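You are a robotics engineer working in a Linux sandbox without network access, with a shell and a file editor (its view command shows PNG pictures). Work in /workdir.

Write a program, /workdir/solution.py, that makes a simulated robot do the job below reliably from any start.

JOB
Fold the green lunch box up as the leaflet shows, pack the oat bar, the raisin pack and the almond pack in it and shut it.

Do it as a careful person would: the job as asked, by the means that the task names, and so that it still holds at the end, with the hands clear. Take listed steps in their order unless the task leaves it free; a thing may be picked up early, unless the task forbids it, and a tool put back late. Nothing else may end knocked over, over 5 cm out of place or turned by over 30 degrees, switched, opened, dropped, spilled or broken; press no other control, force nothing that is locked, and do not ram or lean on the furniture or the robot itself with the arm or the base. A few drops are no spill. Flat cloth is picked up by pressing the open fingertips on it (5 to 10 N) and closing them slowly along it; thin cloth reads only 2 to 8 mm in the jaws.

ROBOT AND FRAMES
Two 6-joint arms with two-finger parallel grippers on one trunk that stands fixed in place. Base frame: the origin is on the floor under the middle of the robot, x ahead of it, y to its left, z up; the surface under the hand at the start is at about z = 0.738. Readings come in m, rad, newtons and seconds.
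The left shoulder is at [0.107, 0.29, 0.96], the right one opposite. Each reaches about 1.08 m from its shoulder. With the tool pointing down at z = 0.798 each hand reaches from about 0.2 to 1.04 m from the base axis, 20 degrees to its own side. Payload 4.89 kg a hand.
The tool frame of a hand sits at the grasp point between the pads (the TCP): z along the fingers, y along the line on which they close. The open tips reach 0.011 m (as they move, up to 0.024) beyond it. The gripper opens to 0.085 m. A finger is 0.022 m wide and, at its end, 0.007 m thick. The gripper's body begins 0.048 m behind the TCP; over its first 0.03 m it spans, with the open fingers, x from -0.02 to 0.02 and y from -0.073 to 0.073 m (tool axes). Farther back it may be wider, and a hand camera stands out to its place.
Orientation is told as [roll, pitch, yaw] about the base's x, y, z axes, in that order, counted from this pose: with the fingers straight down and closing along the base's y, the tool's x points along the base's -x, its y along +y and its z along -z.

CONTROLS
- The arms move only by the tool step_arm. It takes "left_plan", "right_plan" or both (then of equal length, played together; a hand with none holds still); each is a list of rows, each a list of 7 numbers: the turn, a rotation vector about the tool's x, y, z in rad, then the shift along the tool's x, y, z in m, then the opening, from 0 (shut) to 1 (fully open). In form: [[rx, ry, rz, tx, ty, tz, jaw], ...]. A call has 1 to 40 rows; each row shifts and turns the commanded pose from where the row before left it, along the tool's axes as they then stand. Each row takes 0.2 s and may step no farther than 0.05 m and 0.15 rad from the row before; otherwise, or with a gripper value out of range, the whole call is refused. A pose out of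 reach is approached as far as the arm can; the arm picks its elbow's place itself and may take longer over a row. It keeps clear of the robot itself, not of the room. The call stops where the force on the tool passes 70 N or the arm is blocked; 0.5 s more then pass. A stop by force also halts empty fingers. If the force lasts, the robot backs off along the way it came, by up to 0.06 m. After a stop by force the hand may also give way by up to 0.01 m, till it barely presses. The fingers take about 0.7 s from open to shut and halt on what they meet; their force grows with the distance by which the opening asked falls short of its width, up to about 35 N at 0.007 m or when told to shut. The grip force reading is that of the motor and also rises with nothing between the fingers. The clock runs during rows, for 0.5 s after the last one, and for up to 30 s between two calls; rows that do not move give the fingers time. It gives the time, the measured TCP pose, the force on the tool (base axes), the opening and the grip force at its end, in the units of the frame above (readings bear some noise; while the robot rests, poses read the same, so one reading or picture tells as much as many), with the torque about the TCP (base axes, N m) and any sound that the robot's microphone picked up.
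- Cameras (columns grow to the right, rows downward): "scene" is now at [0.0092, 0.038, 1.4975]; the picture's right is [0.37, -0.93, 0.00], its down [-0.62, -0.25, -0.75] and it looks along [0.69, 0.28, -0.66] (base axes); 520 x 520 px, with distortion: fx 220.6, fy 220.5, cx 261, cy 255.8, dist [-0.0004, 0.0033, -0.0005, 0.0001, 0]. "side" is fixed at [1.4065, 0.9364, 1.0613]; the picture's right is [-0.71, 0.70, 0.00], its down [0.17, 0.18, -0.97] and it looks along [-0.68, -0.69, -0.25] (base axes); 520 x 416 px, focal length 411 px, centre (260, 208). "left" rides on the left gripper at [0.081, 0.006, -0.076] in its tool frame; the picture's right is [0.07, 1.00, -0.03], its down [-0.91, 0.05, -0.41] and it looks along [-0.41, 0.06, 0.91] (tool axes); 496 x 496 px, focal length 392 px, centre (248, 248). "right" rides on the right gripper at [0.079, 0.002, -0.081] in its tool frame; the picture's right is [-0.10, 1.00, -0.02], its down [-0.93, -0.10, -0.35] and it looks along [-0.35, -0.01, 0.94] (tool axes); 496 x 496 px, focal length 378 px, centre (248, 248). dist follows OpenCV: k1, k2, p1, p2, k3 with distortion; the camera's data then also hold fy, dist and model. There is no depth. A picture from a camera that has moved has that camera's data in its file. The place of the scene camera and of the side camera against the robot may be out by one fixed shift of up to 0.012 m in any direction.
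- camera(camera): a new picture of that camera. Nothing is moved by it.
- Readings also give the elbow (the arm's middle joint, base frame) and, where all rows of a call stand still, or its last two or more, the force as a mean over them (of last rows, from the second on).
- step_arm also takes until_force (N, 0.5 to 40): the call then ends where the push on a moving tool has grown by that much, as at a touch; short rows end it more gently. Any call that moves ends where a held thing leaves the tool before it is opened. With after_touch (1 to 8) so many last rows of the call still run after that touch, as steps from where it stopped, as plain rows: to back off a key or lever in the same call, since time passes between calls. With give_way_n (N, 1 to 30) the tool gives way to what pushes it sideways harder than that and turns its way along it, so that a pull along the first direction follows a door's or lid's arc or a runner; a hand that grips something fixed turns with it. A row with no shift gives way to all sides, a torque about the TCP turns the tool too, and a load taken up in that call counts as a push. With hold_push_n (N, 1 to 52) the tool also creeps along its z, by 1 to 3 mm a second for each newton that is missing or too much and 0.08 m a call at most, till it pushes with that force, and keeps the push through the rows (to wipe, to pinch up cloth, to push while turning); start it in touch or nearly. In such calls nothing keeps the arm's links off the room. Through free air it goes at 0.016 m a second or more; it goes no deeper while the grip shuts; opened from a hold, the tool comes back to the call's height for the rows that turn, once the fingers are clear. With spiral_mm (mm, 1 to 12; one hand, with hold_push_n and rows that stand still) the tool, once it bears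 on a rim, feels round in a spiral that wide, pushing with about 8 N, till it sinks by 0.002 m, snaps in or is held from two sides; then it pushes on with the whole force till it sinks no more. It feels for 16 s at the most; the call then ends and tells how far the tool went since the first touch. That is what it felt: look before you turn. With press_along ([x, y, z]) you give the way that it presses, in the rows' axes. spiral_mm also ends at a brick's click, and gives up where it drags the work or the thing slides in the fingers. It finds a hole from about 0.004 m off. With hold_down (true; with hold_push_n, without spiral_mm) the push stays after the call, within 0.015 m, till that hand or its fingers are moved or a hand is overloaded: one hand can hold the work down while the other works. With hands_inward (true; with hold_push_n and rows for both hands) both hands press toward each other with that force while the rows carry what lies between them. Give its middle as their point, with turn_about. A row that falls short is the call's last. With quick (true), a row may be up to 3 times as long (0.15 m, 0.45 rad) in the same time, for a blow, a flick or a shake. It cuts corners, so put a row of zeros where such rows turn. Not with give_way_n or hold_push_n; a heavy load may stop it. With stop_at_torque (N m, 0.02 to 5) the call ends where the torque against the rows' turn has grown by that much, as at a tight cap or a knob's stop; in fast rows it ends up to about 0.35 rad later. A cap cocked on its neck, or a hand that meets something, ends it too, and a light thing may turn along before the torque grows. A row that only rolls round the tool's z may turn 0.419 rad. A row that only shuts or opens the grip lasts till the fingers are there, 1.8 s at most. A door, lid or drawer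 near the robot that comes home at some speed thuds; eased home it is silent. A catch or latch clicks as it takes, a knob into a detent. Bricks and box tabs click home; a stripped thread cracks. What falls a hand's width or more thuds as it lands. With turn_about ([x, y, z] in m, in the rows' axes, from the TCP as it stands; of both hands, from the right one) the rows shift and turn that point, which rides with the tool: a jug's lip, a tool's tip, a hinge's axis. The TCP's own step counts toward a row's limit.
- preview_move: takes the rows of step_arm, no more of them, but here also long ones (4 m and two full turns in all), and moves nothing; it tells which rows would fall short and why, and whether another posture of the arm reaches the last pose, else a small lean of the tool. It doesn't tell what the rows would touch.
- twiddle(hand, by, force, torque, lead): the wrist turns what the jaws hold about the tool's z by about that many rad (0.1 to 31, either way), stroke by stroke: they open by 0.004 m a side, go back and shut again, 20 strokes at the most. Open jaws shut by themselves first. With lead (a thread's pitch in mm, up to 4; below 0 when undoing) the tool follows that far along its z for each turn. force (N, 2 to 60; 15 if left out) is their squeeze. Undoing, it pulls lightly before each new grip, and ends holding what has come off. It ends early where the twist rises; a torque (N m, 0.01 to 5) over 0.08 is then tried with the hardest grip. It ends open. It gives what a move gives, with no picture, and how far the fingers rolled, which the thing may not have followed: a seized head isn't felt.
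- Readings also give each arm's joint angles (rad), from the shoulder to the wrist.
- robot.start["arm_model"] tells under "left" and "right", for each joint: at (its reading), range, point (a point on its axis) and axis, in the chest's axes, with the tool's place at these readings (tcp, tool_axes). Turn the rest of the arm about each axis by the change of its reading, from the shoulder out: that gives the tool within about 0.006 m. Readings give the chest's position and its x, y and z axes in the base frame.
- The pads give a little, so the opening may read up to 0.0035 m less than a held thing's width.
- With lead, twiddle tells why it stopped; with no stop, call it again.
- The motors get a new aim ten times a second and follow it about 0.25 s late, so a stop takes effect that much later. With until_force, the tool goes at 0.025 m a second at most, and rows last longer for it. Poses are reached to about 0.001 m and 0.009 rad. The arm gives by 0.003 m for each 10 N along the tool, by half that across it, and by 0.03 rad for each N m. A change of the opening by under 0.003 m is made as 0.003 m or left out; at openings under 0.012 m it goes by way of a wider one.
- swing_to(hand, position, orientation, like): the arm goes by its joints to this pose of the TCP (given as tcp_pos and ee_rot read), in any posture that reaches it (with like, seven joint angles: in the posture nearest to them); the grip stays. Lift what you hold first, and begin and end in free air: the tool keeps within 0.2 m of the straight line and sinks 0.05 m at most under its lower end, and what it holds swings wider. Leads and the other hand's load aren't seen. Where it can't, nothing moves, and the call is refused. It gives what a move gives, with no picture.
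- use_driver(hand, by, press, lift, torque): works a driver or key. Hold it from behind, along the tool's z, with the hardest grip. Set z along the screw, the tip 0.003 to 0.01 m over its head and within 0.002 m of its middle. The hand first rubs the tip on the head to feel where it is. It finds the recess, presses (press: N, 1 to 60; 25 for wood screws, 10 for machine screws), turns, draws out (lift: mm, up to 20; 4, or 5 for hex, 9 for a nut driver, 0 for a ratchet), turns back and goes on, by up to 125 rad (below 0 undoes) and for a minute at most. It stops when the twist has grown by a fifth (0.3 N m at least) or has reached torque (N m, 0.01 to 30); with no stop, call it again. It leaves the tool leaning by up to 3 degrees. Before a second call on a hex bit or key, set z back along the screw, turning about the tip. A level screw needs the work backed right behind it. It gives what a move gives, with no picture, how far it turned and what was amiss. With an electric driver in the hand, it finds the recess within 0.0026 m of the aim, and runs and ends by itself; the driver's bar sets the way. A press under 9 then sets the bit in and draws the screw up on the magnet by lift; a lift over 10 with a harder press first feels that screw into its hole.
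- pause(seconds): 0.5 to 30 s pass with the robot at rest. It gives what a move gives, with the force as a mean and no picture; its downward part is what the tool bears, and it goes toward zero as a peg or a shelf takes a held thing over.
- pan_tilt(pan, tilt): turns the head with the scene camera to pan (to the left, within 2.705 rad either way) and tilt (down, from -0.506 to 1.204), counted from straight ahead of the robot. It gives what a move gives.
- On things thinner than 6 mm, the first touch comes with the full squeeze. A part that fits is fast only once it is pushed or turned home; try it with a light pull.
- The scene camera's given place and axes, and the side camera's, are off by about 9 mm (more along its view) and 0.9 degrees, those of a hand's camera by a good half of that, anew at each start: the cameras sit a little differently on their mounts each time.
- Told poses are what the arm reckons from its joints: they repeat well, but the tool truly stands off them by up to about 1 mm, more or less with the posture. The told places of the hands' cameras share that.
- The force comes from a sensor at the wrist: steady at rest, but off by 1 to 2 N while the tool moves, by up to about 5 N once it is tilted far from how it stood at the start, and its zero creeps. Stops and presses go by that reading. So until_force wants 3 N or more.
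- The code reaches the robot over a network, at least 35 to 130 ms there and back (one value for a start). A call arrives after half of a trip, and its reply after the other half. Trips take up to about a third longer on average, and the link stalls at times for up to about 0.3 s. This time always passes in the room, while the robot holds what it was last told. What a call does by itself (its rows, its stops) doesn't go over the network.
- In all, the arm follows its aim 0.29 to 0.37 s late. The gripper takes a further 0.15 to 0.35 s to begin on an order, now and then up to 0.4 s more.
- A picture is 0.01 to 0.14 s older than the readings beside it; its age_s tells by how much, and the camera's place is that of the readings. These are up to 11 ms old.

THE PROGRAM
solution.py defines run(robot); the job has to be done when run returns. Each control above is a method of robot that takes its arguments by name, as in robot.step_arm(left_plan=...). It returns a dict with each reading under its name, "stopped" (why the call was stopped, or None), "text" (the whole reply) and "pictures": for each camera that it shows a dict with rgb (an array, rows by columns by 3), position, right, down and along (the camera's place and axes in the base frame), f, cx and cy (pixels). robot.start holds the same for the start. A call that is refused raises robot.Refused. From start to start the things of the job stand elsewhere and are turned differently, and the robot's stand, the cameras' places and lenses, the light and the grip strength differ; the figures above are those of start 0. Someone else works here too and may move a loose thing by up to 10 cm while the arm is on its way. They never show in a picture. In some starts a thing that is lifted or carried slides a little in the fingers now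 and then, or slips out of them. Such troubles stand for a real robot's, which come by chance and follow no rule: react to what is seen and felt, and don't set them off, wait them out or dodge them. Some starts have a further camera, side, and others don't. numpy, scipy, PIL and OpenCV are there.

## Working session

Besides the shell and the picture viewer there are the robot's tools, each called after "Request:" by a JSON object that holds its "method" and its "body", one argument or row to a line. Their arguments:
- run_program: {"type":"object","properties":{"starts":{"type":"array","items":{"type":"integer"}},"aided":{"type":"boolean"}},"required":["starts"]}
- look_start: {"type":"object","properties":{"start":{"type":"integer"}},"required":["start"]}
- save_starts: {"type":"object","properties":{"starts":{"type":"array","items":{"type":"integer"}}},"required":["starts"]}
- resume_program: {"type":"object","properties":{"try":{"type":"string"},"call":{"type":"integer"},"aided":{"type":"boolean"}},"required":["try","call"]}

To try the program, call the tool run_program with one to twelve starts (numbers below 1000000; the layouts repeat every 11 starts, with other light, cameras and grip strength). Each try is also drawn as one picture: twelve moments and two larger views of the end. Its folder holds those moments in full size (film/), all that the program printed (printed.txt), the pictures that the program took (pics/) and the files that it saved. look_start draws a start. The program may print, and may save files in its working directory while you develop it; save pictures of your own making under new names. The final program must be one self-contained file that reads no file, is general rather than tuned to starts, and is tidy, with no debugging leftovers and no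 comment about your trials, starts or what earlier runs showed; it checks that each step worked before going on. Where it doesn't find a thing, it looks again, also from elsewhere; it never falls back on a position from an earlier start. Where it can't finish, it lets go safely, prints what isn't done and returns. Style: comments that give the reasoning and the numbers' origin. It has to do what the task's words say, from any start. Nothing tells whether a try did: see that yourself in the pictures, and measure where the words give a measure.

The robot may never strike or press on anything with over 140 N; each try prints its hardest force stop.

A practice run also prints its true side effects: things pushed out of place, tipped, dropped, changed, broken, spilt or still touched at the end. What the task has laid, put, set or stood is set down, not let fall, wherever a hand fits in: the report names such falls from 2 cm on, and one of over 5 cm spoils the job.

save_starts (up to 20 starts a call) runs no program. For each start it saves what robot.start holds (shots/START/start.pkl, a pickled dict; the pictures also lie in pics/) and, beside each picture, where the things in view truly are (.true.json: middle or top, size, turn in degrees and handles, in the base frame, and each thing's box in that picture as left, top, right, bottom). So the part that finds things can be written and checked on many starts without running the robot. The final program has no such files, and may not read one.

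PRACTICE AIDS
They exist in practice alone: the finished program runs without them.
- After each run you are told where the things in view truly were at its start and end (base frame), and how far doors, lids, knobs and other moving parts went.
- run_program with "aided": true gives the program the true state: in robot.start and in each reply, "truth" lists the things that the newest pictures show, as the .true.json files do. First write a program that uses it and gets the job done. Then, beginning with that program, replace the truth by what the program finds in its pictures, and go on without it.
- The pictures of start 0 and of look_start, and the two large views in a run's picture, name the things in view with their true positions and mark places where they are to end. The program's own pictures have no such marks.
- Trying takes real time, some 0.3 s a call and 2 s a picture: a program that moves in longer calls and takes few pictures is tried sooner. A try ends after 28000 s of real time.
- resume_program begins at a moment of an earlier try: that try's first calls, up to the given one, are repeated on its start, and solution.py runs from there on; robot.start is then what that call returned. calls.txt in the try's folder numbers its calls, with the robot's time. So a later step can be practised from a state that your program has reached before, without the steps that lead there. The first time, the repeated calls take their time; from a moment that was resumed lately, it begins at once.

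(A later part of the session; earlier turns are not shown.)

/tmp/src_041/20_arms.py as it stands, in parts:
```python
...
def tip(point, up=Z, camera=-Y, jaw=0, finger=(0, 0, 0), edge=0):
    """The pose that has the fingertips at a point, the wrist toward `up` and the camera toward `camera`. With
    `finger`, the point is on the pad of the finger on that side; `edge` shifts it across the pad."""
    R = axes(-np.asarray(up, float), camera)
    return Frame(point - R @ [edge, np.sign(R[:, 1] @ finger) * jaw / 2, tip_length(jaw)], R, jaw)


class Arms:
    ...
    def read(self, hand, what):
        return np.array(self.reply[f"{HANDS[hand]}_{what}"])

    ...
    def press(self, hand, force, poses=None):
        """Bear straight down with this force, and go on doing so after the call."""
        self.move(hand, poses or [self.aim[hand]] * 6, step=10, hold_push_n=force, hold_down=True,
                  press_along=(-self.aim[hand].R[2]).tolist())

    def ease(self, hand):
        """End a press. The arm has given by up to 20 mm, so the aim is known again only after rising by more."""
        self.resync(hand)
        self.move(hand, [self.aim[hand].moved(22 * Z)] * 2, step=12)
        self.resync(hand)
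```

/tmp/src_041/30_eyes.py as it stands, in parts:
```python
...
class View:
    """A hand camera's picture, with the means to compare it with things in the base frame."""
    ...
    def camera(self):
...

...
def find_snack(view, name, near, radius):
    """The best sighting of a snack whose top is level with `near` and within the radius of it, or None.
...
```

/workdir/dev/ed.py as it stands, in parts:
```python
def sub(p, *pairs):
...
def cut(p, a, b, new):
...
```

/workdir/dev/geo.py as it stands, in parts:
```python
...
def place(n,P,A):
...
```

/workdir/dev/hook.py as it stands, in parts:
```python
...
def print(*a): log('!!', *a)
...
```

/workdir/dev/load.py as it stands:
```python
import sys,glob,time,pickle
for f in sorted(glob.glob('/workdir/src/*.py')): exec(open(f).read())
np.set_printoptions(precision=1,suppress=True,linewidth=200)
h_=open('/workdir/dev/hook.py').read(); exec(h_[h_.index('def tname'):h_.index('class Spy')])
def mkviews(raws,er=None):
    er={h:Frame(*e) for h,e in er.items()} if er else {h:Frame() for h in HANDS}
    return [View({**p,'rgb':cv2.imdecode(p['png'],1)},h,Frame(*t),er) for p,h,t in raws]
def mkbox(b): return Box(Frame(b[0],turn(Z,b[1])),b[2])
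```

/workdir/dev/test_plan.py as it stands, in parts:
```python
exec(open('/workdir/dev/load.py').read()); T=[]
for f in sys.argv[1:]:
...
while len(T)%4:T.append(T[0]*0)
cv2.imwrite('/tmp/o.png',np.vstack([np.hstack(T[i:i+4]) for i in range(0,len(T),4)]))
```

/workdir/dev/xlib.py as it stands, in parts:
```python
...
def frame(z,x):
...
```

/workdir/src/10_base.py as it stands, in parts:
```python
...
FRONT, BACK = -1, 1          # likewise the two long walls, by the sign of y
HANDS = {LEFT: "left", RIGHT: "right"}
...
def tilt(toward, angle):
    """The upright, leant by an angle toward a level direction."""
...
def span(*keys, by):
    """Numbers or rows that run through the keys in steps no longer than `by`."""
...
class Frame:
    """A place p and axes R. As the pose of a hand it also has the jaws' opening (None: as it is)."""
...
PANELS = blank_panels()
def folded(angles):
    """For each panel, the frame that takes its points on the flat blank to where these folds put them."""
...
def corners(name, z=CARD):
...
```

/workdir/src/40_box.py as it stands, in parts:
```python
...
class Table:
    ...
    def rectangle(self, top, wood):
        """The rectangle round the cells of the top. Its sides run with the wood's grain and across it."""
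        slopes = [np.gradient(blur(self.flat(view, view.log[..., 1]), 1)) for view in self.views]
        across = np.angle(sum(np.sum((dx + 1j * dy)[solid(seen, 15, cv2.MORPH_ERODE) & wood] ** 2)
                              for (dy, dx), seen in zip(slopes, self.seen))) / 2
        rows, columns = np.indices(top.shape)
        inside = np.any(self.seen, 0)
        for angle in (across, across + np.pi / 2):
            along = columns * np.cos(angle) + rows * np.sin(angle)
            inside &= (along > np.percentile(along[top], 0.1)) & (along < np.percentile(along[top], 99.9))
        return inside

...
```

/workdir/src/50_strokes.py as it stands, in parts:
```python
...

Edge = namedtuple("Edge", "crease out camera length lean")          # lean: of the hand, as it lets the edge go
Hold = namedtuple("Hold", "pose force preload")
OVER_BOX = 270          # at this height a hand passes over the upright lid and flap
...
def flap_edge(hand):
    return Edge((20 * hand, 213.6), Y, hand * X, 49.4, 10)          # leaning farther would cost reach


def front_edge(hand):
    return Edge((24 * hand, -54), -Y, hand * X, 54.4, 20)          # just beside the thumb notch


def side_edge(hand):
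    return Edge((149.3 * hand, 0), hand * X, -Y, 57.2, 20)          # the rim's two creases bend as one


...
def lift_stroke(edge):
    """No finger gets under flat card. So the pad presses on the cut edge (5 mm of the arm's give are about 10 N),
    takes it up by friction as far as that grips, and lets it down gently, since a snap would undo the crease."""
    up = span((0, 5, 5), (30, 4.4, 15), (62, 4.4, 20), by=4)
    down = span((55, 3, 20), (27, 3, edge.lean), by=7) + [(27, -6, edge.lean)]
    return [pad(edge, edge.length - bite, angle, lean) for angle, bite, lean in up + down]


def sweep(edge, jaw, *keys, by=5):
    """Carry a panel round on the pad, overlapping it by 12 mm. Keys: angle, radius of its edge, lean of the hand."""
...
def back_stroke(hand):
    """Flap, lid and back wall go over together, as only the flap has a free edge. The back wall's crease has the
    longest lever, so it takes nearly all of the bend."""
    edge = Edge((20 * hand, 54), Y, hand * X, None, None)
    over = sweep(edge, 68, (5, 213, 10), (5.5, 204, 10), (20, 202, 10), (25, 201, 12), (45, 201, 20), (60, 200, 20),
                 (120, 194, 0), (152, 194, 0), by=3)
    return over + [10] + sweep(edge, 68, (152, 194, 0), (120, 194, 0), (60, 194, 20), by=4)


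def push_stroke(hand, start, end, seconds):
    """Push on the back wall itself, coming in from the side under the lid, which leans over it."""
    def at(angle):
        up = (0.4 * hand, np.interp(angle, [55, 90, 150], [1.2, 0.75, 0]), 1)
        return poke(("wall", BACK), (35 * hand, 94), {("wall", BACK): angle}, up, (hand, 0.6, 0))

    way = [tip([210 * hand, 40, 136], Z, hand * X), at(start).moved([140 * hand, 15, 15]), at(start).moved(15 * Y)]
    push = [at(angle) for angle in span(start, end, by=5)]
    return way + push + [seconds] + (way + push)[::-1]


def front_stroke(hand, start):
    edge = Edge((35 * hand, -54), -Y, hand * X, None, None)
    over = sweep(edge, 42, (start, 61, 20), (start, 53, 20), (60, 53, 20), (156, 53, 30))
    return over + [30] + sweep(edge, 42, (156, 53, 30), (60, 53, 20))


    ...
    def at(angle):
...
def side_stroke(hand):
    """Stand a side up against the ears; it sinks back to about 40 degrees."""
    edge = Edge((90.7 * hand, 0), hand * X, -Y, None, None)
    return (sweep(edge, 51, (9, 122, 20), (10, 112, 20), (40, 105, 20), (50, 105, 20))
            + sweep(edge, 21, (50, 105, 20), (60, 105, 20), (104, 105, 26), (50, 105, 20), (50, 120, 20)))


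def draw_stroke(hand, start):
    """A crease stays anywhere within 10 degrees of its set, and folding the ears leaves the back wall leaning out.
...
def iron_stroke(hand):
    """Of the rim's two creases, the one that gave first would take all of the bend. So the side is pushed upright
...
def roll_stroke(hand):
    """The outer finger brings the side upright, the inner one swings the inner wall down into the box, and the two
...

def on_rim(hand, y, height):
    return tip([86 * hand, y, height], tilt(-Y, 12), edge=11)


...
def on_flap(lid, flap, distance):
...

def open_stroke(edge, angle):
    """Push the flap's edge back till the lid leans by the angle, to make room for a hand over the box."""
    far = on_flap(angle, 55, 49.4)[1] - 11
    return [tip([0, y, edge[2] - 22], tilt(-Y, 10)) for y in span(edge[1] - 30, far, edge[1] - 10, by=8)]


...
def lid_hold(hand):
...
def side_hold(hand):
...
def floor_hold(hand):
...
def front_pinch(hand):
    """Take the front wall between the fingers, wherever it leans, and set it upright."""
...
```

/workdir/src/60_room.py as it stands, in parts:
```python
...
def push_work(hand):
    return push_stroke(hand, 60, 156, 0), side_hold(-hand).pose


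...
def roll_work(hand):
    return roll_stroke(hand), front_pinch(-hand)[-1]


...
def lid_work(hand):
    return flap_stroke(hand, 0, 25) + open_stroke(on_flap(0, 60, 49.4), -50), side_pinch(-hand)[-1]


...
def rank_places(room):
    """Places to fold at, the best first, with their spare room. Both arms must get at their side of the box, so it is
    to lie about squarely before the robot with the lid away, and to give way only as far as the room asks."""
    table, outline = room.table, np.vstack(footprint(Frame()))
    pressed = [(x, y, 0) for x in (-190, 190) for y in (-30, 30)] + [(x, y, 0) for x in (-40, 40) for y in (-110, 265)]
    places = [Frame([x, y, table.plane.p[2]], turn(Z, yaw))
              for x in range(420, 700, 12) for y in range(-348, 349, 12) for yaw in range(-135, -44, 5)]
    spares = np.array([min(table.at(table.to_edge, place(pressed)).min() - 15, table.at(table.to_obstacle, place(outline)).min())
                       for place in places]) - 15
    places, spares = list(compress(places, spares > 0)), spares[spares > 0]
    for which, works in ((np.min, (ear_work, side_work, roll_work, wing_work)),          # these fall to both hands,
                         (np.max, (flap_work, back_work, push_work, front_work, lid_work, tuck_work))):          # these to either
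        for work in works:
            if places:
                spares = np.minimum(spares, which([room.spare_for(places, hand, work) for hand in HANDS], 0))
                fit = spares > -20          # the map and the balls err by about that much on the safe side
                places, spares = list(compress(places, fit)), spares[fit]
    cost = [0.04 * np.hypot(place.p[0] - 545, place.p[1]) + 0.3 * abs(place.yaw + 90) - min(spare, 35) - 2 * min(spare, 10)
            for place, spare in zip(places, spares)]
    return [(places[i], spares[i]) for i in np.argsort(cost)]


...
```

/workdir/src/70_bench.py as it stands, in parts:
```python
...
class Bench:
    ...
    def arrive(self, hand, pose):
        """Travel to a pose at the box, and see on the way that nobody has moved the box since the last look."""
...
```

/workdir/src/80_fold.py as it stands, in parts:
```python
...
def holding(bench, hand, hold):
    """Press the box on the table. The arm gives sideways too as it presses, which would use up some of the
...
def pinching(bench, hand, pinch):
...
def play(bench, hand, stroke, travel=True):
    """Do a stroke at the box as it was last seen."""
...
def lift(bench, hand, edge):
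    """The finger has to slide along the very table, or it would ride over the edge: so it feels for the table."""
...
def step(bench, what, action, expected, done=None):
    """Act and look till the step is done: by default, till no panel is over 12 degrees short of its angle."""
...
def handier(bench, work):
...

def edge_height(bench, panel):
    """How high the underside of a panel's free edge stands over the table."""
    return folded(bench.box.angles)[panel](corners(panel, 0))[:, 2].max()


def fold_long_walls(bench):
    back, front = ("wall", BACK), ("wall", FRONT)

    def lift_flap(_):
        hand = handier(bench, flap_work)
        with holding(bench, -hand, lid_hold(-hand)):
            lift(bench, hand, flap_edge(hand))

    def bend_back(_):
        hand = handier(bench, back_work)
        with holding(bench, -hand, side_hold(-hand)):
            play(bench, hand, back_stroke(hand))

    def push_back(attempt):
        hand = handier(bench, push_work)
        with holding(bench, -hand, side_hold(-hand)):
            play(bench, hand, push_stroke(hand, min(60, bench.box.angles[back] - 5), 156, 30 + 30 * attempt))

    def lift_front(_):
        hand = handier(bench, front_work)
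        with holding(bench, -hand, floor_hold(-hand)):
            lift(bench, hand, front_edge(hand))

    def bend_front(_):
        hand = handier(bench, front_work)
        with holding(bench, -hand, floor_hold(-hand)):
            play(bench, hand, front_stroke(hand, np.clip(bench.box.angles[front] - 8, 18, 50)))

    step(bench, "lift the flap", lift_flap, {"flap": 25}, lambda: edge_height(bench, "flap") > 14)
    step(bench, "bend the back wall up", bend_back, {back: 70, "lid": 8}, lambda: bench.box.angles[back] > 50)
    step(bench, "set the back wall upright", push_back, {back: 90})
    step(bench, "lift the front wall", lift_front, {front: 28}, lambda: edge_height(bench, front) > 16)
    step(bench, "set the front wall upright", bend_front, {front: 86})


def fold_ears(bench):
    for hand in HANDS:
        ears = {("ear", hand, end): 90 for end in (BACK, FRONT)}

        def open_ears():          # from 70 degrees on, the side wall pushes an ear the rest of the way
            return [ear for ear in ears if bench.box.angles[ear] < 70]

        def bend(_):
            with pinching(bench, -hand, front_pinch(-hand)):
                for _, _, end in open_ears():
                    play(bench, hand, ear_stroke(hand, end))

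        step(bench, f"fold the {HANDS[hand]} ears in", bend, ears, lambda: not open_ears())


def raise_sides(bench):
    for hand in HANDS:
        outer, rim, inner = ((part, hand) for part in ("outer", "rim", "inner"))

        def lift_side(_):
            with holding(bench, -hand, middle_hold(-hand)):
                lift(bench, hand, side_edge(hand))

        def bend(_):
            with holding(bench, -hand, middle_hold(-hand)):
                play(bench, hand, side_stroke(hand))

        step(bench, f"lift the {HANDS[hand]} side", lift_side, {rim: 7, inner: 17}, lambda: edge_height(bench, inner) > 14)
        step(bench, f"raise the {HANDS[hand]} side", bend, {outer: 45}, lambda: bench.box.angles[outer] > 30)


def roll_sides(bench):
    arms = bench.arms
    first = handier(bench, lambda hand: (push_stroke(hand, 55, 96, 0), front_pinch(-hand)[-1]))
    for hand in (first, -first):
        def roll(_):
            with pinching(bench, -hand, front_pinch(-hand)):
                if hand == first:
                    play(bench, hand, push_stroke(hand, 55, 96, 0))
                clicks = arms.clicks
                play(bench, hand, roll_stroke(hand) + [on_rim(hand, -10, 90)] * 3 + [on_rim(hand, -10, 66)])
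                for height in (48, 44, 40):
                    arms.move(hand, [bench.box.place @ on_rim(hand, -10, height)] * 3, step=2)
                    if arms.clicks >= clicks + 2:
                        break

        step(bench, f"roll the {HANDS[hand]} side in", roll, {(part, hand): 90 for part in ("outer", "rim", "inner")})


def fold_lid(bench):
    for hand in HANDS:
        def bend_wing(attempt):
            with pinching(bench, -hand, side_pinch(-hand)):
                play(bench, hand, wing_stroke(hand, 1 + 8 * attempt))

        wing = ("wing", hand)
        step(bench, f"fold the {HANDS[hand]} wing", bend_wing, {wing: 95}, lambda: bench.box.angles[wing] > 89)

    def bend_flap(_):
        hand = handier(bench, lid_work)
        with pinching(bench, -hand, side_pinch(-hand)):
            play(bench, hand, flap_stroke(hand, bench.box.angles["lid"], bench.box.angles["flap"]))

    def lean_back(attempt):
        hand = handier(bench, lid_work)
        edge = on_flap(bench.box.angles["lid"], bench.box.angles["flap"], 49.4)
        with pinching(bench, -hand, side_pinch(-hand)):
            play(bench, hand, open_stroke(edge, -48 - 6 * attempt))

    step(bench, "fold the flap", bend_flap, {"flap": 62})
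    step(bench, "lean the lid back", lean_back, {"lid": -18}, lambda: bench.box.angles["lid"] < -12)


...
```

```bash
cd /workdir
python3 - <<'EOF'
exec(open('/workdir/dev/ed.py').read())
S='src/50_strokes.py'
sub(S,('''Edge = namedtuple("Edge", "crease out camera length lean")          # lean: of the hand, as it lets the edge go
''','''Edge = namedtuple("Edge", "crease out camera length bite lean", defaults=[0] * 3)          # lean: of the hand, letting go
'''),
("hand * X, 49.4, 10) ","hand * X, 49.4, 8, 10) "),("hand * X, 54.4, 20) ","hand * X, 54.4, 8, 20) "),
("-Y, 57.2, 20)          # the rim's two creases bend as one","-Y, 57.2, 6, 20)          # the rim's two short creases bend as one"),
('''(5 mm of the arm's give are about 10 N),
    takes it up by friction as far as that grips, and lets it down gently, since a snap would undo the crease."""
    up = span((0, 5, 5), (30, 4.4, 15), (62, 4.4, 20), by=4)''','''(2 N for each mm of bite), takes it up
    by friction, which has to carry 5 N, and lets it down gently, since a snap would undo the crease."""
    up = span((0, edge.bite, 5), (30, edge.bite - 0.6, 15), (62, 4.4, 20), by=4)'''),
("Edge((20 * hand, 54), Y, hand * X, None, None)","Edge((20 * hand, 54), Y, hand * X)"),
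("Edge((35 * hand, -54), -Y, hand * X, None, None)","Edge((35 * hand, -54), -Y, hand * X)"),
("hand * X, -Y, None, None)","hand * X, -Y)"),
('''longest lever, so it takes nearly all of the bend."""''','''longest lever, so it takes nearly all of the bend, as long as the pad doesn't push along the card."""'''),
('''(120, 194, 0), (152, 194, 0), by=3)
    return over + [10] + sweep(edge, 68, (152, 194, 0), (120, 194, 0), (60, 194, 20), by=4)''','''(120, 196, 0), (142, 196, 0), by=3)
    return over + sweep(edge, 68, (142, 196, 0), (120, 196, 0), (60, 196, 20), by=4)'''),
("def push_stroke(hand, start, end, seconds):","def push_stroke(hand, start, seconds):"),("span(start, end, by=5)]\n    return way","span(start, 156, by=5)]\n    return way"),
('''def on_rim(hand, y, height):
    return tip([86 * hand, y, height], tilt(-Y, 12), edge=11)''','''def seat_stroke(hand):
    return [tip([86.5 * hand, -10, height], tilt(-Y, 12), edge=11) for height in [90] * 3 + span(66, 52, by=2)]'''),
('''def open_stroke(edge, angle):
    """Push the flap's edge back till the lid leans by the angle, to make room for a hand over the box."""
    far = on_flap(angle, 55, 49.4)[1] - 11
    return [tip([0, y, edge[2] - 22], tilt(-Y, 10)) for y in span(edge[1] - 30, far, edge[1] - 10, by=8)]''',
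'''def open_stroke(angles, change):
    """Push the flap's edge back to where this change of the angles puts it, to make room for a hand over the box."""
    near, far = (folded(folds)["flap"]([0, 263, 0]) for folds in (angles, {**angles, **change}))
    return [tip([0, y, min(near[2], far[2]) - 20], tilt(-Y, 10)) for y in span(near[1] - 30, far[1] - 11, near[1] - 10, by=8)]'''))
R='src/60_room.py'
sub(R,("push_stroke(hand, 60, 156, 0)","push_stroke(hand, 58, 0)"),("return roll_stroke(hand), front","return iron_stroke(hand) + roll_stroke(hand), front"),
("open_stroke(on_flap(0, 60, 49.4), -50)",'open_stroke({("wall", BACK): 90, "flap": 60}, {"lid": -50})'),
("for x in (-190, 190) for y in (-30, 30)] + [(x, y, 0) for x in (-40, 40) for y in (-110, 265)]","for x in (-215, 215) for y in (-12, 12)] + [(x, y, 0) for x in (-35, 35) for y in (-118, 272)]"),
('''    spares = np.array([min(table.at(table.to_edge, place(pressed)).min() - 15, table.at(table.to_obstacle, place(outline)).min())
''','''    spares = np.array([min(table.at(table.to_edge, place(pressed)).min(), table.at(table.to_obstacle, place(outline)).min())
'''))
sub('src/40_box.py',('''        for angle in (across, across + np.pi / 2):
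            along = columns * np.cos(angle) + rows * np.sin(angle)
            inside &= (along > np.percentile(along[top], 0.1)) & (along < np.percentile(along[top], 99.9))
''','''        for angle in across + np.arange(4) * np.pi / 2:
            # Each side lies where most strips of the top end; a chair beside the table may lengthen a few of them.
            turned = (columns + 1j * rows) * np.exp(-1j * angle)
            along, strips = turned.real[top], turned.imag[top] // 10
            inside &= turned.real < np.percentile([along[strips == strip].max() for strip in np.unique(strips)], 70)
'''))
F='src/80_fold.py'
cut(F,'def fold_long_walls(bench):','def fold_ears','''def fold_long_walls(bench):
    back, front = ("wall", BACK), ("wall", FRONT)

    def lift_front(_):
        hand = handier(bench, front_work)
        with holding(bench, -hand, floor_hold(-hand)):
            lift(bench, hand, front_edge(hand))

    def bend_front(_):
        hand = handier(bench, front_work)
        with holding(bench, -hand, floor_hold(-hand)):
            play(bench, hand, front_stroke(hand, np.clip(bench.box.angles[front] - 8, 18, 50)))

    def lift_flap(_):
        hand = handier(bench, flap_work)
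        with holding(bench, -hand, lid_hold(-hand)):
            lift(bench, hand, flap_edge(hand))

    def bend_back(_):
        hand = handier(bench, back_work)
        with holding(bench, -hand, side_hold(-hand)):
            play(bench, hand, back_stroke(hand))

    def push_back(attempt):
        hand = handier(bench, push_work)
        with holding(bench, -hand, side_hold(-hand)):
            play(bench, hand, push_stroke(hand, min(60, bench.box.angles[back] - 4), 30 + 30 * attempt))

    def straighten_lid(attempt):
        hand = handier(bench, back_work)
        with holding(bench, -hand, side_hold(-hand)):
            play(bench, hand, open_stroke(bench.box.angles, {back: 60 - 5 * attempt, "lid": 0}))

    step(bench, "lift the front wall", lift_front, {front: 28}, lambda: free_edge(bench, front)[2] > 16)
    step(bench, "set the front wall upright", bend_front, {front: 86})
    step(bench, "lift the flap", lift_flap, {"flap": 25}, lambda: free_edge(bench, "flap")[2] > 14)
    step(bench, "bend the back wall up", bend_back, {back: 65, "lid": 5}, lambda: bench.box.angles[back] > 48)
    step(bench, "set the back wall upright", push_back, {back: 90})
    # Where the lid's crease has given too, the flap hangs over the floor, in the hands' way.
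    step(bench, "straighten the lid", straighten_lid, {back: 70, "lid": 8}, lambda: free_edge(bench, "flap")[1] > 14)


''')
cut(F,'def edge_height(bench, panel):','def fold_long_walls','''def free_edge(bench, name):
    """Where the middle of a panel's free edge is, on its underside, in the box frame."""
    out = PANELS[name].out
    return folded(bench.box.angles)[name](out * np.max(corners(name) @ out))


''')
sub(F,("edge_height(bench, inner) > 14","free_edge(bench, inner)[2] > 14"),
('''        edge = on_flap(bench.box.angles["lid"], bench.box.angles["flap"], 49.4)
''',''),("open_stroke(edge, -48 - 6 * attempt)",'open_stroke(bench.box.angles, {"lid": -48 - 6 * attempt, "flap": 55})'))
cut(F,'def roll_sides(bench):','def fold_lid','''def roll_sides(bench):
    arms = bench.arms
    for hand in HANDS:
        outer, rim, inner = ((part, hand) for part in ("outer", "rim", "inner"))
        home = arms.clicks + 2          # each of the two tabs clicks

        def roll(_):
            angles = bench.box.angles
            with pinching(bench, -hand, front_pinch(-hand)):
                if angles["wall", BACK] < 83:
                    play(bench, hand, draw_stroke(hand, angles["wall", BACK]))
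                if angles[rim] + angles[inner] < 40:
                    play(bench, hand, iron_stroke(hand))
                play(bench, hand, roll_stroke(hand))

        def seat(attempt):
            bench.arrive(hand, seat_stroke(hand)[0])
            play(bench, hand, seat_stroke(hand), travel=False)
            arms.press(hand, 30 + 4 * attempt)
            arms.ease(hand)

        square = dict.fromkeys((outer, rim, inner), 90)
        step(bench, f"roll the {HANDS[hand]} side in", roll, square, lambda: bench.box.angles[outer] > 80)
        step(bench, f"press the {HANDS[hand]} tabs home", seat, square, lambda: arms.clicks >= home)


''')
EOF
cat src/30_eyes.py
```

```text
# ---------------------------------------------------------------- the cameras

def blur(image, sigma):
    return cv2.GaussianBlur(image, (0, 0), sigma)


def paint(image, outline, value=1):
    """Fill a polygon whose corners are given to a fraction of a pixel."""
    return cv2.fillPoly(image, [np.round(np.clip(outline, -9999, 9999) * 16).astype(np.int32)], value, shift=4)


class View:
    """A hand camera's picture, with the means to compare it with things in the base frame."""

    def __init__(self, picture, hand, tool, errors):
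        self.hand, self.errors = hand, errors
        R = np.column_stack([picture["right"], picture["down"], picture["along"]])
        self.told = Frame(1000 * np.array(picture["position"]), Rotation.from_matrix(R).as_matrix())
        self.K = np.array([[picture["f"], 0, picture["cx"] - 0.5],
                           [0, picture.get("fy", picture["f"]), picture["cy"] - 0.5], [0, 0, 1]])
        rgb = cv2.undistort(np.array(picture["rgb"]), self.K, np.array(picture.get("dist", np.zeros(5)), float))
        # In logarithms, light and shade add the same to all channels; the 12 keeps dark pixels' grain down.
        self.log = np.log(rgb.astype(np.float32) + 12)
        self.green = self.log[..., 1] - self.log[..., 0]
        self.free = np.ones(rgb.shape[:2], np.float32)          # 0 where the hand's own open fingers are
        finger = np.array([(x, y, z) for x in (-14, 14) for y, z in ((37, 15), (56, 15), (76, -42), (37, -42))])
        palm = [(x, y, -45) for x in (-20, 38) for y in (-45, 45)]
        for part in (finger, finger * [1, -1, 1], palm):
            paint(self.free, cv2.convexHull(self.pixels(tool(part)).astype(np.float32))[:, 0], 0)

    @property
    def camera(self):
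        return self.told @ self.errors[self.hand]

    def pixels(self, points):
        rays = self.camera.inverse()(points) @ self.K.T
        return rays[..., :2] / np.maximum(rays[..., 2:], 1)

    def from_above(self, image, plane, size, cell):
        """The image as it lies on a frame's xy plane; columns run along x and rows along y from its origin."""
        plane = self.camera.inverse() @ plane
        H = self.K @ np.column_stack([cell * plane.R[:, 0], cell * plane.R[:, 1], plane.p])
        return cv2.warpPerspective(image, H, size, flags=cv2.INTER_LINEAR | cv2.WARP_INVERSE_MAP)


class Eyes:
    """The two hand cameras. `errors` is how each truly sits against its told place, once that is measured."""

    def __init__(self, robot, arms):
        self.robot, self.arms, self.errors = robot, arms, {hand: Frame() for hand in HANDS}
        self.mounts = {hand: arms.pose(hand).inverse() @ self.view(hand).told for hand in HANDS}

    def view(self, hand):
        picture = self.robot.camera(camera=HANDS[hand])["pictures"][HANDS[hand]]
        return View(picture, hand, self.arms.pose(hand), self.errors)

    def pose(self, hand, eye, target, camera):
        """The hand's pose from which its camera, on the side `camera` of the hand, looks from eye at target."""
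        along = np.subtract(target, eye)
        return (Frame(eye, axes(along, np.cross(along, camera))) @ self.mounts[hand].inverse()).opened(OPEN)


# ---------------------------------------------------------------- finding the snacks

# Mean sizes (they vary by 8 %), the letters' share of the width, and the wrapper's colour against its white print.
Snack = namedtuple("Snack", "length width letters colour")
SNACKS = {"almond pack": Snack(70, 42, 0.21, (0.25, 0.55, 0.58)),
          "raisin pack": Snack(58, 40, 0.24, (0.48, 0.30, 0.62)),
          "oat bar": Snack(90, 34, 0.34, (0.95, 0.56, 0.26))}
SNACK_HEIGHT = 16
Sighting = namedtuple("Sighting", "place scale score")          # place: the top's middle, x along the length


def smear(image):
    """Blur a label along its length till its letters run into one band."""
    return cv2.GaussianBlur(image, (0, 0), sigmaX=2, sigmaY=0.8)


def label(snack):
    """Masks, 2 mm a pixel, of the wrapper, the white print (the name over a stripe), a 4 mm margin of
    surroundings, and a sheen that grows along the wrapper."""
    u, v = np.meshgrid((np.arange(-16, 4 * snack.length + 16) + 0.5) / (4 * snack.length) - 0.5,
                       (np.arange(-16, 4 * snack.width + 16) + 0.5) / (4 * snack.width) - 0.5)
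    top = (abs(u) < 0.5) & (abs(v) < 0.5)
    white = top * (abs(v + 0.28) < 0.07) + 0.45 * (abs(u) < 0.41) * (abs(v - 0.12) < snack.letters / 2)
    masks = blur(np.dstack([top - white, white, ~top, top * u]).astype(np.float32), 3)
    return smear(cv2.resize(masks, None, fx=1 / 8, fy=1 / 8, interpolation=cv2.INTER_AREA))


def find_snack(view, name, near, radius):
    """The best sighting of a snack whose top is level with `near` and within the radius of it, or None.
    Colour alone won't do, as the oat bar can have the wood's: the print's pattern is searched for at all turns,
    and the wrapper's hue is then judged against the print, which takes the camera's colour cast out."""
    snack = SNACKS[name]
    masks = label(snack)
    shape = masks.shape[1::-1]
    middle = np.array([shape[0] - 1, shape[1] - 1, 0.0])
    hue = unit(np.log(snack.colour) - np.log(snack.colour).mean())
    # The print is both lighter and paler than the wrapper, which sets it off from shadows and gaps in the wood.
    cues = np.dstack([view.log[..., np.argmin(snack.colour)], view.log @ -hue, view.free]).astype(np.float32)
    pattern = masks[3:-3, 4:-4, 1]
    cells, peaks = int(radius + snack.length / 2), []

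    def window(image):
        mean = cv2.blur(image, pattern.shape[::-1], anchor=(0, 0))
        return mean[:1 - pattern.shape[0], :1 - pattern.shape[1]]

    for yaw in range(0, 360, 6):
        plane = Frame(near, turn(Z, yaw)) @ Frame([-cells, -cells, 0])
        *flats, free = cv2.split(smear(view.from_above(cues, plane, (cells, cells), 2)))
        match = sum(cv2.matchTemplate(flat, pattern, cv2.TM_CCOEFF)
                    / np.sqrt(window(flat * flat) - window(flat) ** 2 + grain ** 2)
                    for flat, grain in zip(flats, (0.08, 0.03))) / (2 * pattern.size * pattern.std())
        _, peak, _, corner = cv2.minMaxLoc(match * (window(free) > 0.9))
        peaks.append((peak, plane @ Frame(2 * np.array([*corner, 0]) + middle - [8, 6, 0])))

    def compare(place, scale):
        patch = view.from_above(view.log, place @ Frame(-scale * middle), shape, 2 * scale)
        patch = smear(np.exp(patch)).reshape(-1, 3)
        colours = np.linalg.lstsq(masks.reshape(-1, 4), patch, rcond=None)[0]
        weight = 1 - 0.7 * masks[..., 2].reshape(-1, 1)          # the surroundings need not be of one colour
        rest = weight * (patch - masks.reshape(-1, 4) @ colours)
        return rest.ravel() / (np.linalg.norm(weight * (patch - patch.mean(0))) + 1), np.log(colours.clip(5))

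    sightings = []
    for peak, guess in sorted(peaks, key=lambda entry: -entry[0])[:8]:
        def adjusted(v):
            return guess @ Frame([v[0] - 100, v[1] - 100, 0], turn(Z, v[2] - 100)), v[3] / 100

        if peak > 0.4:
            # Shift, turn and per cent of size are all counted from 100, which makes the solver probe by 0.5.
            best = least_squares(lambda v: compare(*adjusted(v))[0], [100.0] * 4, bounds=(85, 115),
                                 diff_step=0.005, max_nfev=15).x
            rest, colours = compare(*adjusted(best))
            tint = colours[0] - colours[1]
            if rest @ rest < 0.25 and tint.mean() < -0.2 and tint @ hue > max(0.12, 0.8 * np.sqrt(3) * tint.std()):
                sightings.append(Sighting(*adjusted(best), 1 - rest @ rest))
    return max(sightings, key=lambda sighting: sighting.score, default=None)
```

```bash
cd /workdir && cat src/85_snacks.py; grep -n -i -E 'oat|moved' runs/044_start8/log.txt | head -12 | cut -c1-150
```

```text
# ---------------------------------------------------------------- handling the snacks

def snack_outline(name, sighting):
    half = np.array([SNACKS[name].length, SNACKS[name].width, 0]) * sighting.scale / 2
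    return sighting.place(half * [(1, 1, 0), (1, -1, 0), (-1, -1, 0), (-1, 1, 0)])


def spot_snack(bench, name, views):
    """The best sighting of a snack on the table, anywhere in these views."""
    best = None
    for view in views:
        eye, along = view.camera.p, view.camera.R[:, 2]
        sighting = find_snack(view, name, eye + along * (bench.height + SNACK_HEIGHT - eye[2]) / along[2], 380)
        if sighting and (not best or sighting.score > best.score):
            best = sighting
        if best and best.score > 0.9:
            break
    return best


def sight_in_box(bench, name, hand):
    """Look for a snack in the open box, on its floor or on another snack."""
    box = bench.box.place
    view = bench.shoot(hand, box([15 * hand, -70, 370]), box([0, 0, 0]), -box.R[:, 1])
    sightings = [find_snack(view, name, box(Z * (CARD + layer * SNACK_HEIGHT)), 70) for layer in (1, 2)]
    return min(filter(None, sightings), key=lambda sighting: abs(sighting.scale - bench.snacks[name].scale), default=None)


def sight_snack(bench, name):
    """Look at a snack where it was last seen, else from higher up, else over the whole table."""
    near = bench.snacks[name].place.p
    hand = min(HANDS, key=lambda hand: np.linalg.norm(near - bench.room.shoulders[hand]))
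    inward = (bench.room.shoulders[hand] - near) * [1, 1, 0]
    sighting = sight_in_box(bench, name, hand) if any(bench.box.angles.values()) and packed(bench, name) else None
    for distance in (380, 500):
        eye = near + distance * tilt(inward, np.interp(np.linalg.norm(inward), [700, 1050], [10, 40]))
        sighting = sighting or find_snack(bench.shoot(hand, eye, near, inward), name, near, distance / 2)
    sighting = sighting or spot_snack(bench, name, bench.survey())
    if not sighting:
        raise Setback(f"the {name} is lost")
    bench.snacks[name] = sighting


def grip_on(lean):
    """The hand on a snack, in the snack's frame: across it, 9 mm down its sides, and leaning toward its -x."""
    return tip(-9 * Z, tilt(-X, lean), -X, 40).opened(None)


def ways_round(place):
    """The snack's frame either way round, as far as the wrist (175 degrees from the arm's plane) can follow."""
    return [way for way in (place, place @ Frame(R=turn(Z, 180))) if abs(way.yaw) < 125]


def pick(bench, name, hand, place, lean):
    """Take hold of a snack; gives its frame."""
    arms, grip = bench.arms, grip_on(lean).opened(OPEN)
    bench.travel(hand, place @ grip.back(70))
    sighting = find_snack(bench.eyes.view(hand), name, place.p, 40)
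    if not sighting:
        raise Setback(f"the {name} has been moved")
    seen = min(ways_round(sighting.place), key=lambda way: abs((place.inverse() @ way).yaw))
    if abs((place.inverse() @ seen).yaw) > 15:
        raise Setback(f"the {name} has been turned")
    width = SNACKS[name].width * sighting.scale
    grip = seen @ grip.opened(width + 26)
    arms.move(hand, [grip.back(30)] * 2)
    if arms.touch(hand, grip, 5):
        raise Setback(f"the fingers met something over the {name}")
    arms.move(hand, [grip.opened(width + 6)])
    for jaw in span(width + 2, width - 10, by=3):
        arms.move(hand, [grip.opened(jaw)] * 2)
        if arms.read(hand, "grasp_force") > 6:
            return seen
    raise Setback(f"the fingers shut without the {name}")


def set_down(bench, hand, pose):
    """Lower the snack till it bears on something, and let it go."""
    arms = bench.arms
    arms.touch(hand, pose.moved(-4 * Z))
    pose = arms.aim[hand].opened(arms.width(hand) + 10)
    arms.move(hand, [pose] * 3 + [pose.back(30)], step=10)


def slide_way(*places):
    """The snack carried low through these places: 24 mm clear the other snacks, and a slip does no harm."""
    return [place.moved(24 * Z) for place in passage(places, 6)]


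def carry(bench, name, hand, place, lean, way):
    """Pick a snack up, take it along a way of its own frames and set it down at the last."""
    grip = grip_on(lean)
    bench.make_way(hand, *(step.p for step in way))
    place = pick(bench, name, hand, place, lean)
    try:
        bench.arms.move(hand, [place.moved(24 * Z) @ grip] * 2 + [step @ grip for step in way[1:-1]], step=16, carrying=True)
        set_down(bench, hand, way[-1] @ grip)
    finally:
        last = bench.arms.aim[hand] @ grip.inverse()
        bench.snacks[name] = bench.snacks[name]._replace(place=Frame([*last.p[:2], place.p[2]]))


def drag_snack(bench, name, hand, goal):
    """Draw a snack that can't be gripped where it lies under the fingertips. Leaning them away reaches farther."""
    arms, top = bench.arms, bench.snacks[name].place.p
    inward = (bench.room.shoulders[hand] - top) * [1, 1, 0]
    poses = [tip(top + Z * 7 * np.sin(np.radians(lean)), tilt(inward, lean), side * np.cross(Z, inward))
             for lean in range(0, 61, 5) for side in (-1, 1)]
    pose = max((pose for pose in poses if abs(heading(pose)) < 150),
               key=lambda pose: min(bench.room.spare(hand, pose.p, pose.R), 12))
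    shift = (goal - top) * min(1, 180 / np.linalg.norm(goal - top))
    bench.travel_alone(hand, pose.back(60).moved(40 * Z).opened(OPEN), top + shift)
    sighting = find_snack(bench.eyes.view(hand), name, top, 30)
    if not sighting or np.linalg.norm(sighting.place.p - top) > 12:
        raise Setback(f"the {name} has been moved")
    arms.move(hand, [pose.back(60).moved(40 * Z)] * 3 + [pose.moved(12 * Z)], step=20)
    touched = arms.touch(hand, pose.moved(-7 * Z))
    if not touched:
        raise Setback(f"the fingers missed the {name}")
    pose = touched.moved(-2.5 * Z)          # 5 N, which food bears without a dent
    arms.move(hand, [pose] * 2 + [pose.moved(shift)] * 2, step=12)
    bench.snacks[name] = sighting._replace(place=Frame(top + shift))


def shift_snack(bench, name, outlines, yaw, attempt):
    """Move a snack to, or toward, the nearest spot that is well clear of these outlines and all else."""
    room, table, grip = bench.room, bench.room.table, grip_on(0)
    spots = np.array([(x, y, bench.height + SNACK_HEIGHT) for x in range(330, 960, 15) for y in range(-600, 601, 15)])
    goals = [Frame(spot, turn(Z, yaw)) for spot in spots]
    others = [snack_outline(other, sighting) for other, sighting in bench.snacks.items() if other != name]
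    free = np.min([table.at(table.to_edge, spots) - 50, table.at(table.distances(others), spots) - 70,
                   table.at(table.distances(outlines), spots) - 65], 0)
    options = []
    for hand in HANDS:
        there = np.minimum(free, room.spare_at(goals, hand, [grip]) - 30).clip(None, 35)
        for place in ways_round(bench.snacks[name].place):
            here = room.spare_at([place], hand, [grip])[0]
            merit = there + min(here, 15) - 0.03 * np.linalg.norm(spots - place.p, axis=1) - 0.02 * abs(place.yaw - yaw)
            merit -= 0.08 * np.maximum(crossing(hand, spots), crossing(hand, place.p))
            options.append((merit.max(), here, hand, place, goals[merit.argmax()]))
    _, here, hand, place, goal = max(options, key=lambda option: option[0])
    if here > 0 and attempt % 3 < 2:          # two grips in vain: the fingers may have no room beside it
        carry(bench, name, hand, place, 0, slide_way(place, goal) + [goal])
    else:
        drag_snack(bench, name, hand, goal.p)


def handle_snack(bench, name, what, action, done):
    for attempt in range(9):
        if done():
            return
        if attempt < 8:
            try:
                action(attempt)
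            except Setback as setback:
                print(f"{what}: {setback}")
            sight_snack(bench, name)
    raise Setback(f"could not {what}")


def clear_snacks(bench, places, margin):
    """Set those snacks aside that lie within the margin of the flat blank at any of these places."""
    table, outlines = bench.room.table, [panel for place in places for panel in footprint(place)]
    distances = table.distances(outlines)
    for name in SNACKS:
        handle_snack(bench, name, f"set the {name} aside",
                     lambda attempt: shift_snack(bench, name, outlines, places[-1].yaw + 90, attempt),
                     lambda: table.at(distances, snack_outline(name, bench.snacks[name])).min() > margin)


# ---------------------------------------------------------------- packing

def packed(bench, name):
    x, y, _ = np.abs(bench.box.place.inverse()(bench.snacks[name].place.p))
    return x < 80 and y < 50


def berth(bench, name, side):
    """Where a snack that comes from this side goes (box frame), and how the hand leans on it. The two packs lie
    side by side, a finger apart, and are rolled inward so that the knuckles clear the side walls. The bar is too long
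    to join them and goes on top, slanting so that the hand passes between the wing and the front wall."""
    if name == "oat bar":
        return Frame([-8 * side, 3, CARD + 2 * SNACK_HEIGHT], turn(Z, 90 + 60 * side)), 13
    for other in SNACKS:
        if other != name and packed(bench, other):
            side = -np.sign(bench.box.place.inverse()(bench.snacks[other].place.p)[0])
    x = SNACKS[name].width * bench.snacks[name].scale / 2 + 10
    return Frame([x * side, 2, CARD + SNACK_HEIGHT + 3], turn(Y, -10 * side) @ turn(Z, 90)), 22


def pack_snack(bench, name, attempt):
    """Carry a snack low round the box to its front corner, over the wall there and in from under the flap."""
    room, box = bench.room, bench.box.place
    outline = [box([(-93, -56, 0), (93, -56, 0), (93, 105, 0), (-93, 105, 0)])]          # with the lid leant back
    room.to_box = room.table.distances(outline)
    x, y, z = box.inverse()(bench.snacks[name].place.p)
    side = 1 if x > 0 else -1
    goal, lean = berth(bench, name, side)
    gates = ([(np.clip(x, -180, 180), -135)] if y < -135 else
             [(180 * side, np.clip(y, -45, 260))] * bool(abs(x) < 180) + [(180 * side, -45)])
    gates = [Frame([*gate, z], turn(Z, goal.yaw)) for gate in gates]
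    inside = [gates[-1].moved(72 * Z)] + [Frame([goal.p[0], y, z], goal.R) for y, z in ((-42, 88), (-5, 82), (1, 50))]
    options = []
    for hand in HANDS:
        for place in ways_round(bench.snacks[name].place):
            way = slide_way(place, *(box @ gate for gate in gates))
            spare = min(room.spare_at(way, hand, [grip_on(lean)]).min(), 135 - max(abs(step.yaw) for step in way))
            cost = 0.05 * abs(place.yaw - way[-1].yaw) + 0.08 * crossing(hand, [place.p, box.p]).max()
            options.append((min(spare, 20) - cost, spare, hand, place, way))
    options = [option for option in options if option[1] > 5]
    if not options:
        return shift_snack(bench, name, outline, box.yaw + 90, attempt)
    _, _, hand, place, way = max(options, key=lambda option: option[0])
    carry(bench, name, hand, place, lean, way + [box @ step for step in inside for _ in range(2)] + [box @ goal])
    pose = bench.arms.aim[hand]
    bench.arms.move(hand, [(box @ step @ grip_on(lean)).opened(pose.jaw) for step in inside[2:0:-1]])


def pack_snacks(bench):
    for name in SNACKS:
        sight_snack(bench, name)
        handle_snack(bench, name, f"pack the {name}", lambda attempt: pack_snack(bench, name, attempt),
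                     lambda: packed(bench, name))
        bench.look()
    bench.room.to_box[:] = np.inf


2:!! set the oat bar aside: the oat bar has been moved
3:46 oat box 262,149,16 yaw 153 s1.00 q0.96 err -4,5 tilt 0
4:!! set the oat bar aside: the oat bar has been moved
5:52 oat box 262,149,16 yaw 153 s0.99 q0.96 err -5,4 tilt 0
6:61 oat box 392,261,16 yaw 157 s0.96 q0.94 err -4,5 tilt 0
7:!! set the oat bar aside: the oat bar has been moved
8:65 oat box 392,262,16 yaw 157 s0.96 q0.95 err -4,5 tilt 0
9:!! set the oat bar aside: the oat bar has been moved
10:69 oat box 392,262,16 yaw 157 s0.96 q0.94 err -4,5 tilt 0
11:76 oat box 441,304,16 yaw 162 s0.96 q0.92 err -3,5 tilt 0
15:123 oat box 227,148,16 yaw 130 s0.96 q0.92 err 0,1 tilt 0
21:!! lift the front wall: the box has been moved
```

```bash
cd /workdir; ls runs/044_start8/pics | grep png | sed -n '18,32p' | tr '\n' ' '; sed -n '40,66p' runs/044_start8/calls.txt | cut -d' ' -f1,4 | tr '\n' ' '; f=$(ls runs/044_start8/pics/*.json | sed -n 22p); cat $f | head -c 600
```

```text
035_right.png 037_right.png 039_right.png 046_left.png 049_left.png 054_right.png 058_left.png 062_right.png 066_left.png 070_right.png 079_right.png 081_right.png 084_right.png 086_right.png 088_right.png 40 camera 41 step_arm 42 step_arm 43 camera 44 step_arm 45 step_arm 46 camera 47 step_arm 48 step_arm 49 camera 50 step_arm 51 step_arm 52 camera 53 step_arm 54 step_arm 55 camera 56 step_arm 57 step_arm 58 step_arm 59 step_arm 60 step_arm 61 camera 62 step_arm 63 camera 64 step_arm 65 camera 66 step_arm {"position": [0.6718, 0.284, 1.211], "right": [0.0069, 0.9982, 0.059], "down": [0.9696, -0.0211, 0.2438], "along": [0.2445, 0.0555, -0.968], "f": 416.4, "cx": 248.0, "cy": 248.0, "age_s": 0.013}
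```

```bash
cd /workdir && python3 - <<'EOF'
import cv2,numpy as np
im=[cv2.imread(f'runs/044_start8/pics/{n}.png') for n in ('058_left','062_right','066_left','070_right')]
import glob,json
fs=sorted(glob.glob('runs/044_start8/pics/*.png'))
for f in fs[12:30]:
    j=json.load(open(f[:-4]+'.json')); print(f[-14:-4],j['position'],end='; ')
EOF
```

```text
s/021_left [0.6001, 0.0991, 1.2782]; /025_right [0.4002, -0.0699, 1.2784]; /028_right [0.4803, -0.1608, 1.278]; /030_right [0.3899, -0.2403, 1.2781]; /032_right [0.4701, -0.3303, 1.2778]; /035_right [0.5896, -0.3006, 1.2774]; /037_right [0.6594, -0.2, 1.2775]; /039_right [0.6, -0.1006, 1.2782]; s/046_left [0.5933, 0.4338, 1.2106]; s/049_left [0.6718, 0.284, 1.211]; /054_right [0.5545, 0.0744, 0.9082]; s/058_left [0.5784, 0.1188, 1.1218]; /062_right [0.5559, 0.077, 0.9082]; s/066_left [0.5795, 0.1211, 1.1222]; /070_right [0.5875, 0.1506, 0.9489]; /079_right [0.5427, -0.1242, 1.1207]; /081_right [0.5191, -0.0967, 0.9073]; /084_right [0.5449, -0.1162, 1.121]; 
```

```bash
cd /workdir && cat > /tmp/t3.py <<'EOF'
exec(open('/workdir/dev/load.py').read()); import json
src=open('/workdir/src/30_eyes.py').read()
exec(src[src.index('def find_snack'):].replace("            if rest @ rest <","            print(round(peak,2),best,round(rest@rest,2),tint*10)\n            if rest @ rest <").replace("    sightings = []","    print([round(p[0],2) for p in sorted(peaks,key=lambda e:-e[0])[:8]]); sightings = []"))
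def pv(f):
    j=json.load(open(f+'.json')); j['rgb']=cv2.imread(f+'.png')[...,::-1]
    return View(j,1,Frame([5000,0,0]),{1:Frame()})
v=pv('runs/044_start8/pics/054_right'); v.free[:]=1
e,a=v.camera.p,v.camera.R[:,2]; near=e+a*(754-e[2])/a[2]; print(near,v.K[0,0])
s=find_snack(v,'oat bar',near,60); print(s and (s.place.p,s.scale,s.score))
cv2.imwrite('/tmp/o.png',cv2.resize(np.hstack([cv2.imread(f'runs/044_start8/pics/{n}.png') for n in ('054_right','081_right')]),None,fx=.7,fy=.7))
EOF
python3 /tmp/t3.py
```

```text
[627.2  91.  754. ] 436.9
[0.61, 0.6, 0.46, 0.44, 0.42, 0.41, 0.4, 0.38]
0.61 [101.7 100.9 102.8  94.4] 0.29 [-1.6 -4.7 -7.9]
0.6 [ 99.2  99.5  99.7 100.2] 0.35 [-2.9 -5.7 -9.6]
0.46 [102.2 102.4  97.7 102.5] 0.77 [ -5.9  -7.2 -10.5]
0.44 [100.9 103.1 100.3 114.9] 0.79 [-5.  -6.1 -9. ]
0.42 [ 99.7  99.9  99.  102. ] 0.59 [-3.4 -4.2 -6.9]
0.41 [100.7 101.3 102.   94.2] 0.89 [-2.5 -3.2 -3.3]
0.4 [101.1 101.7 108.7  93.9] 0.28 [-1.  -3.7 -6.2]
None
```

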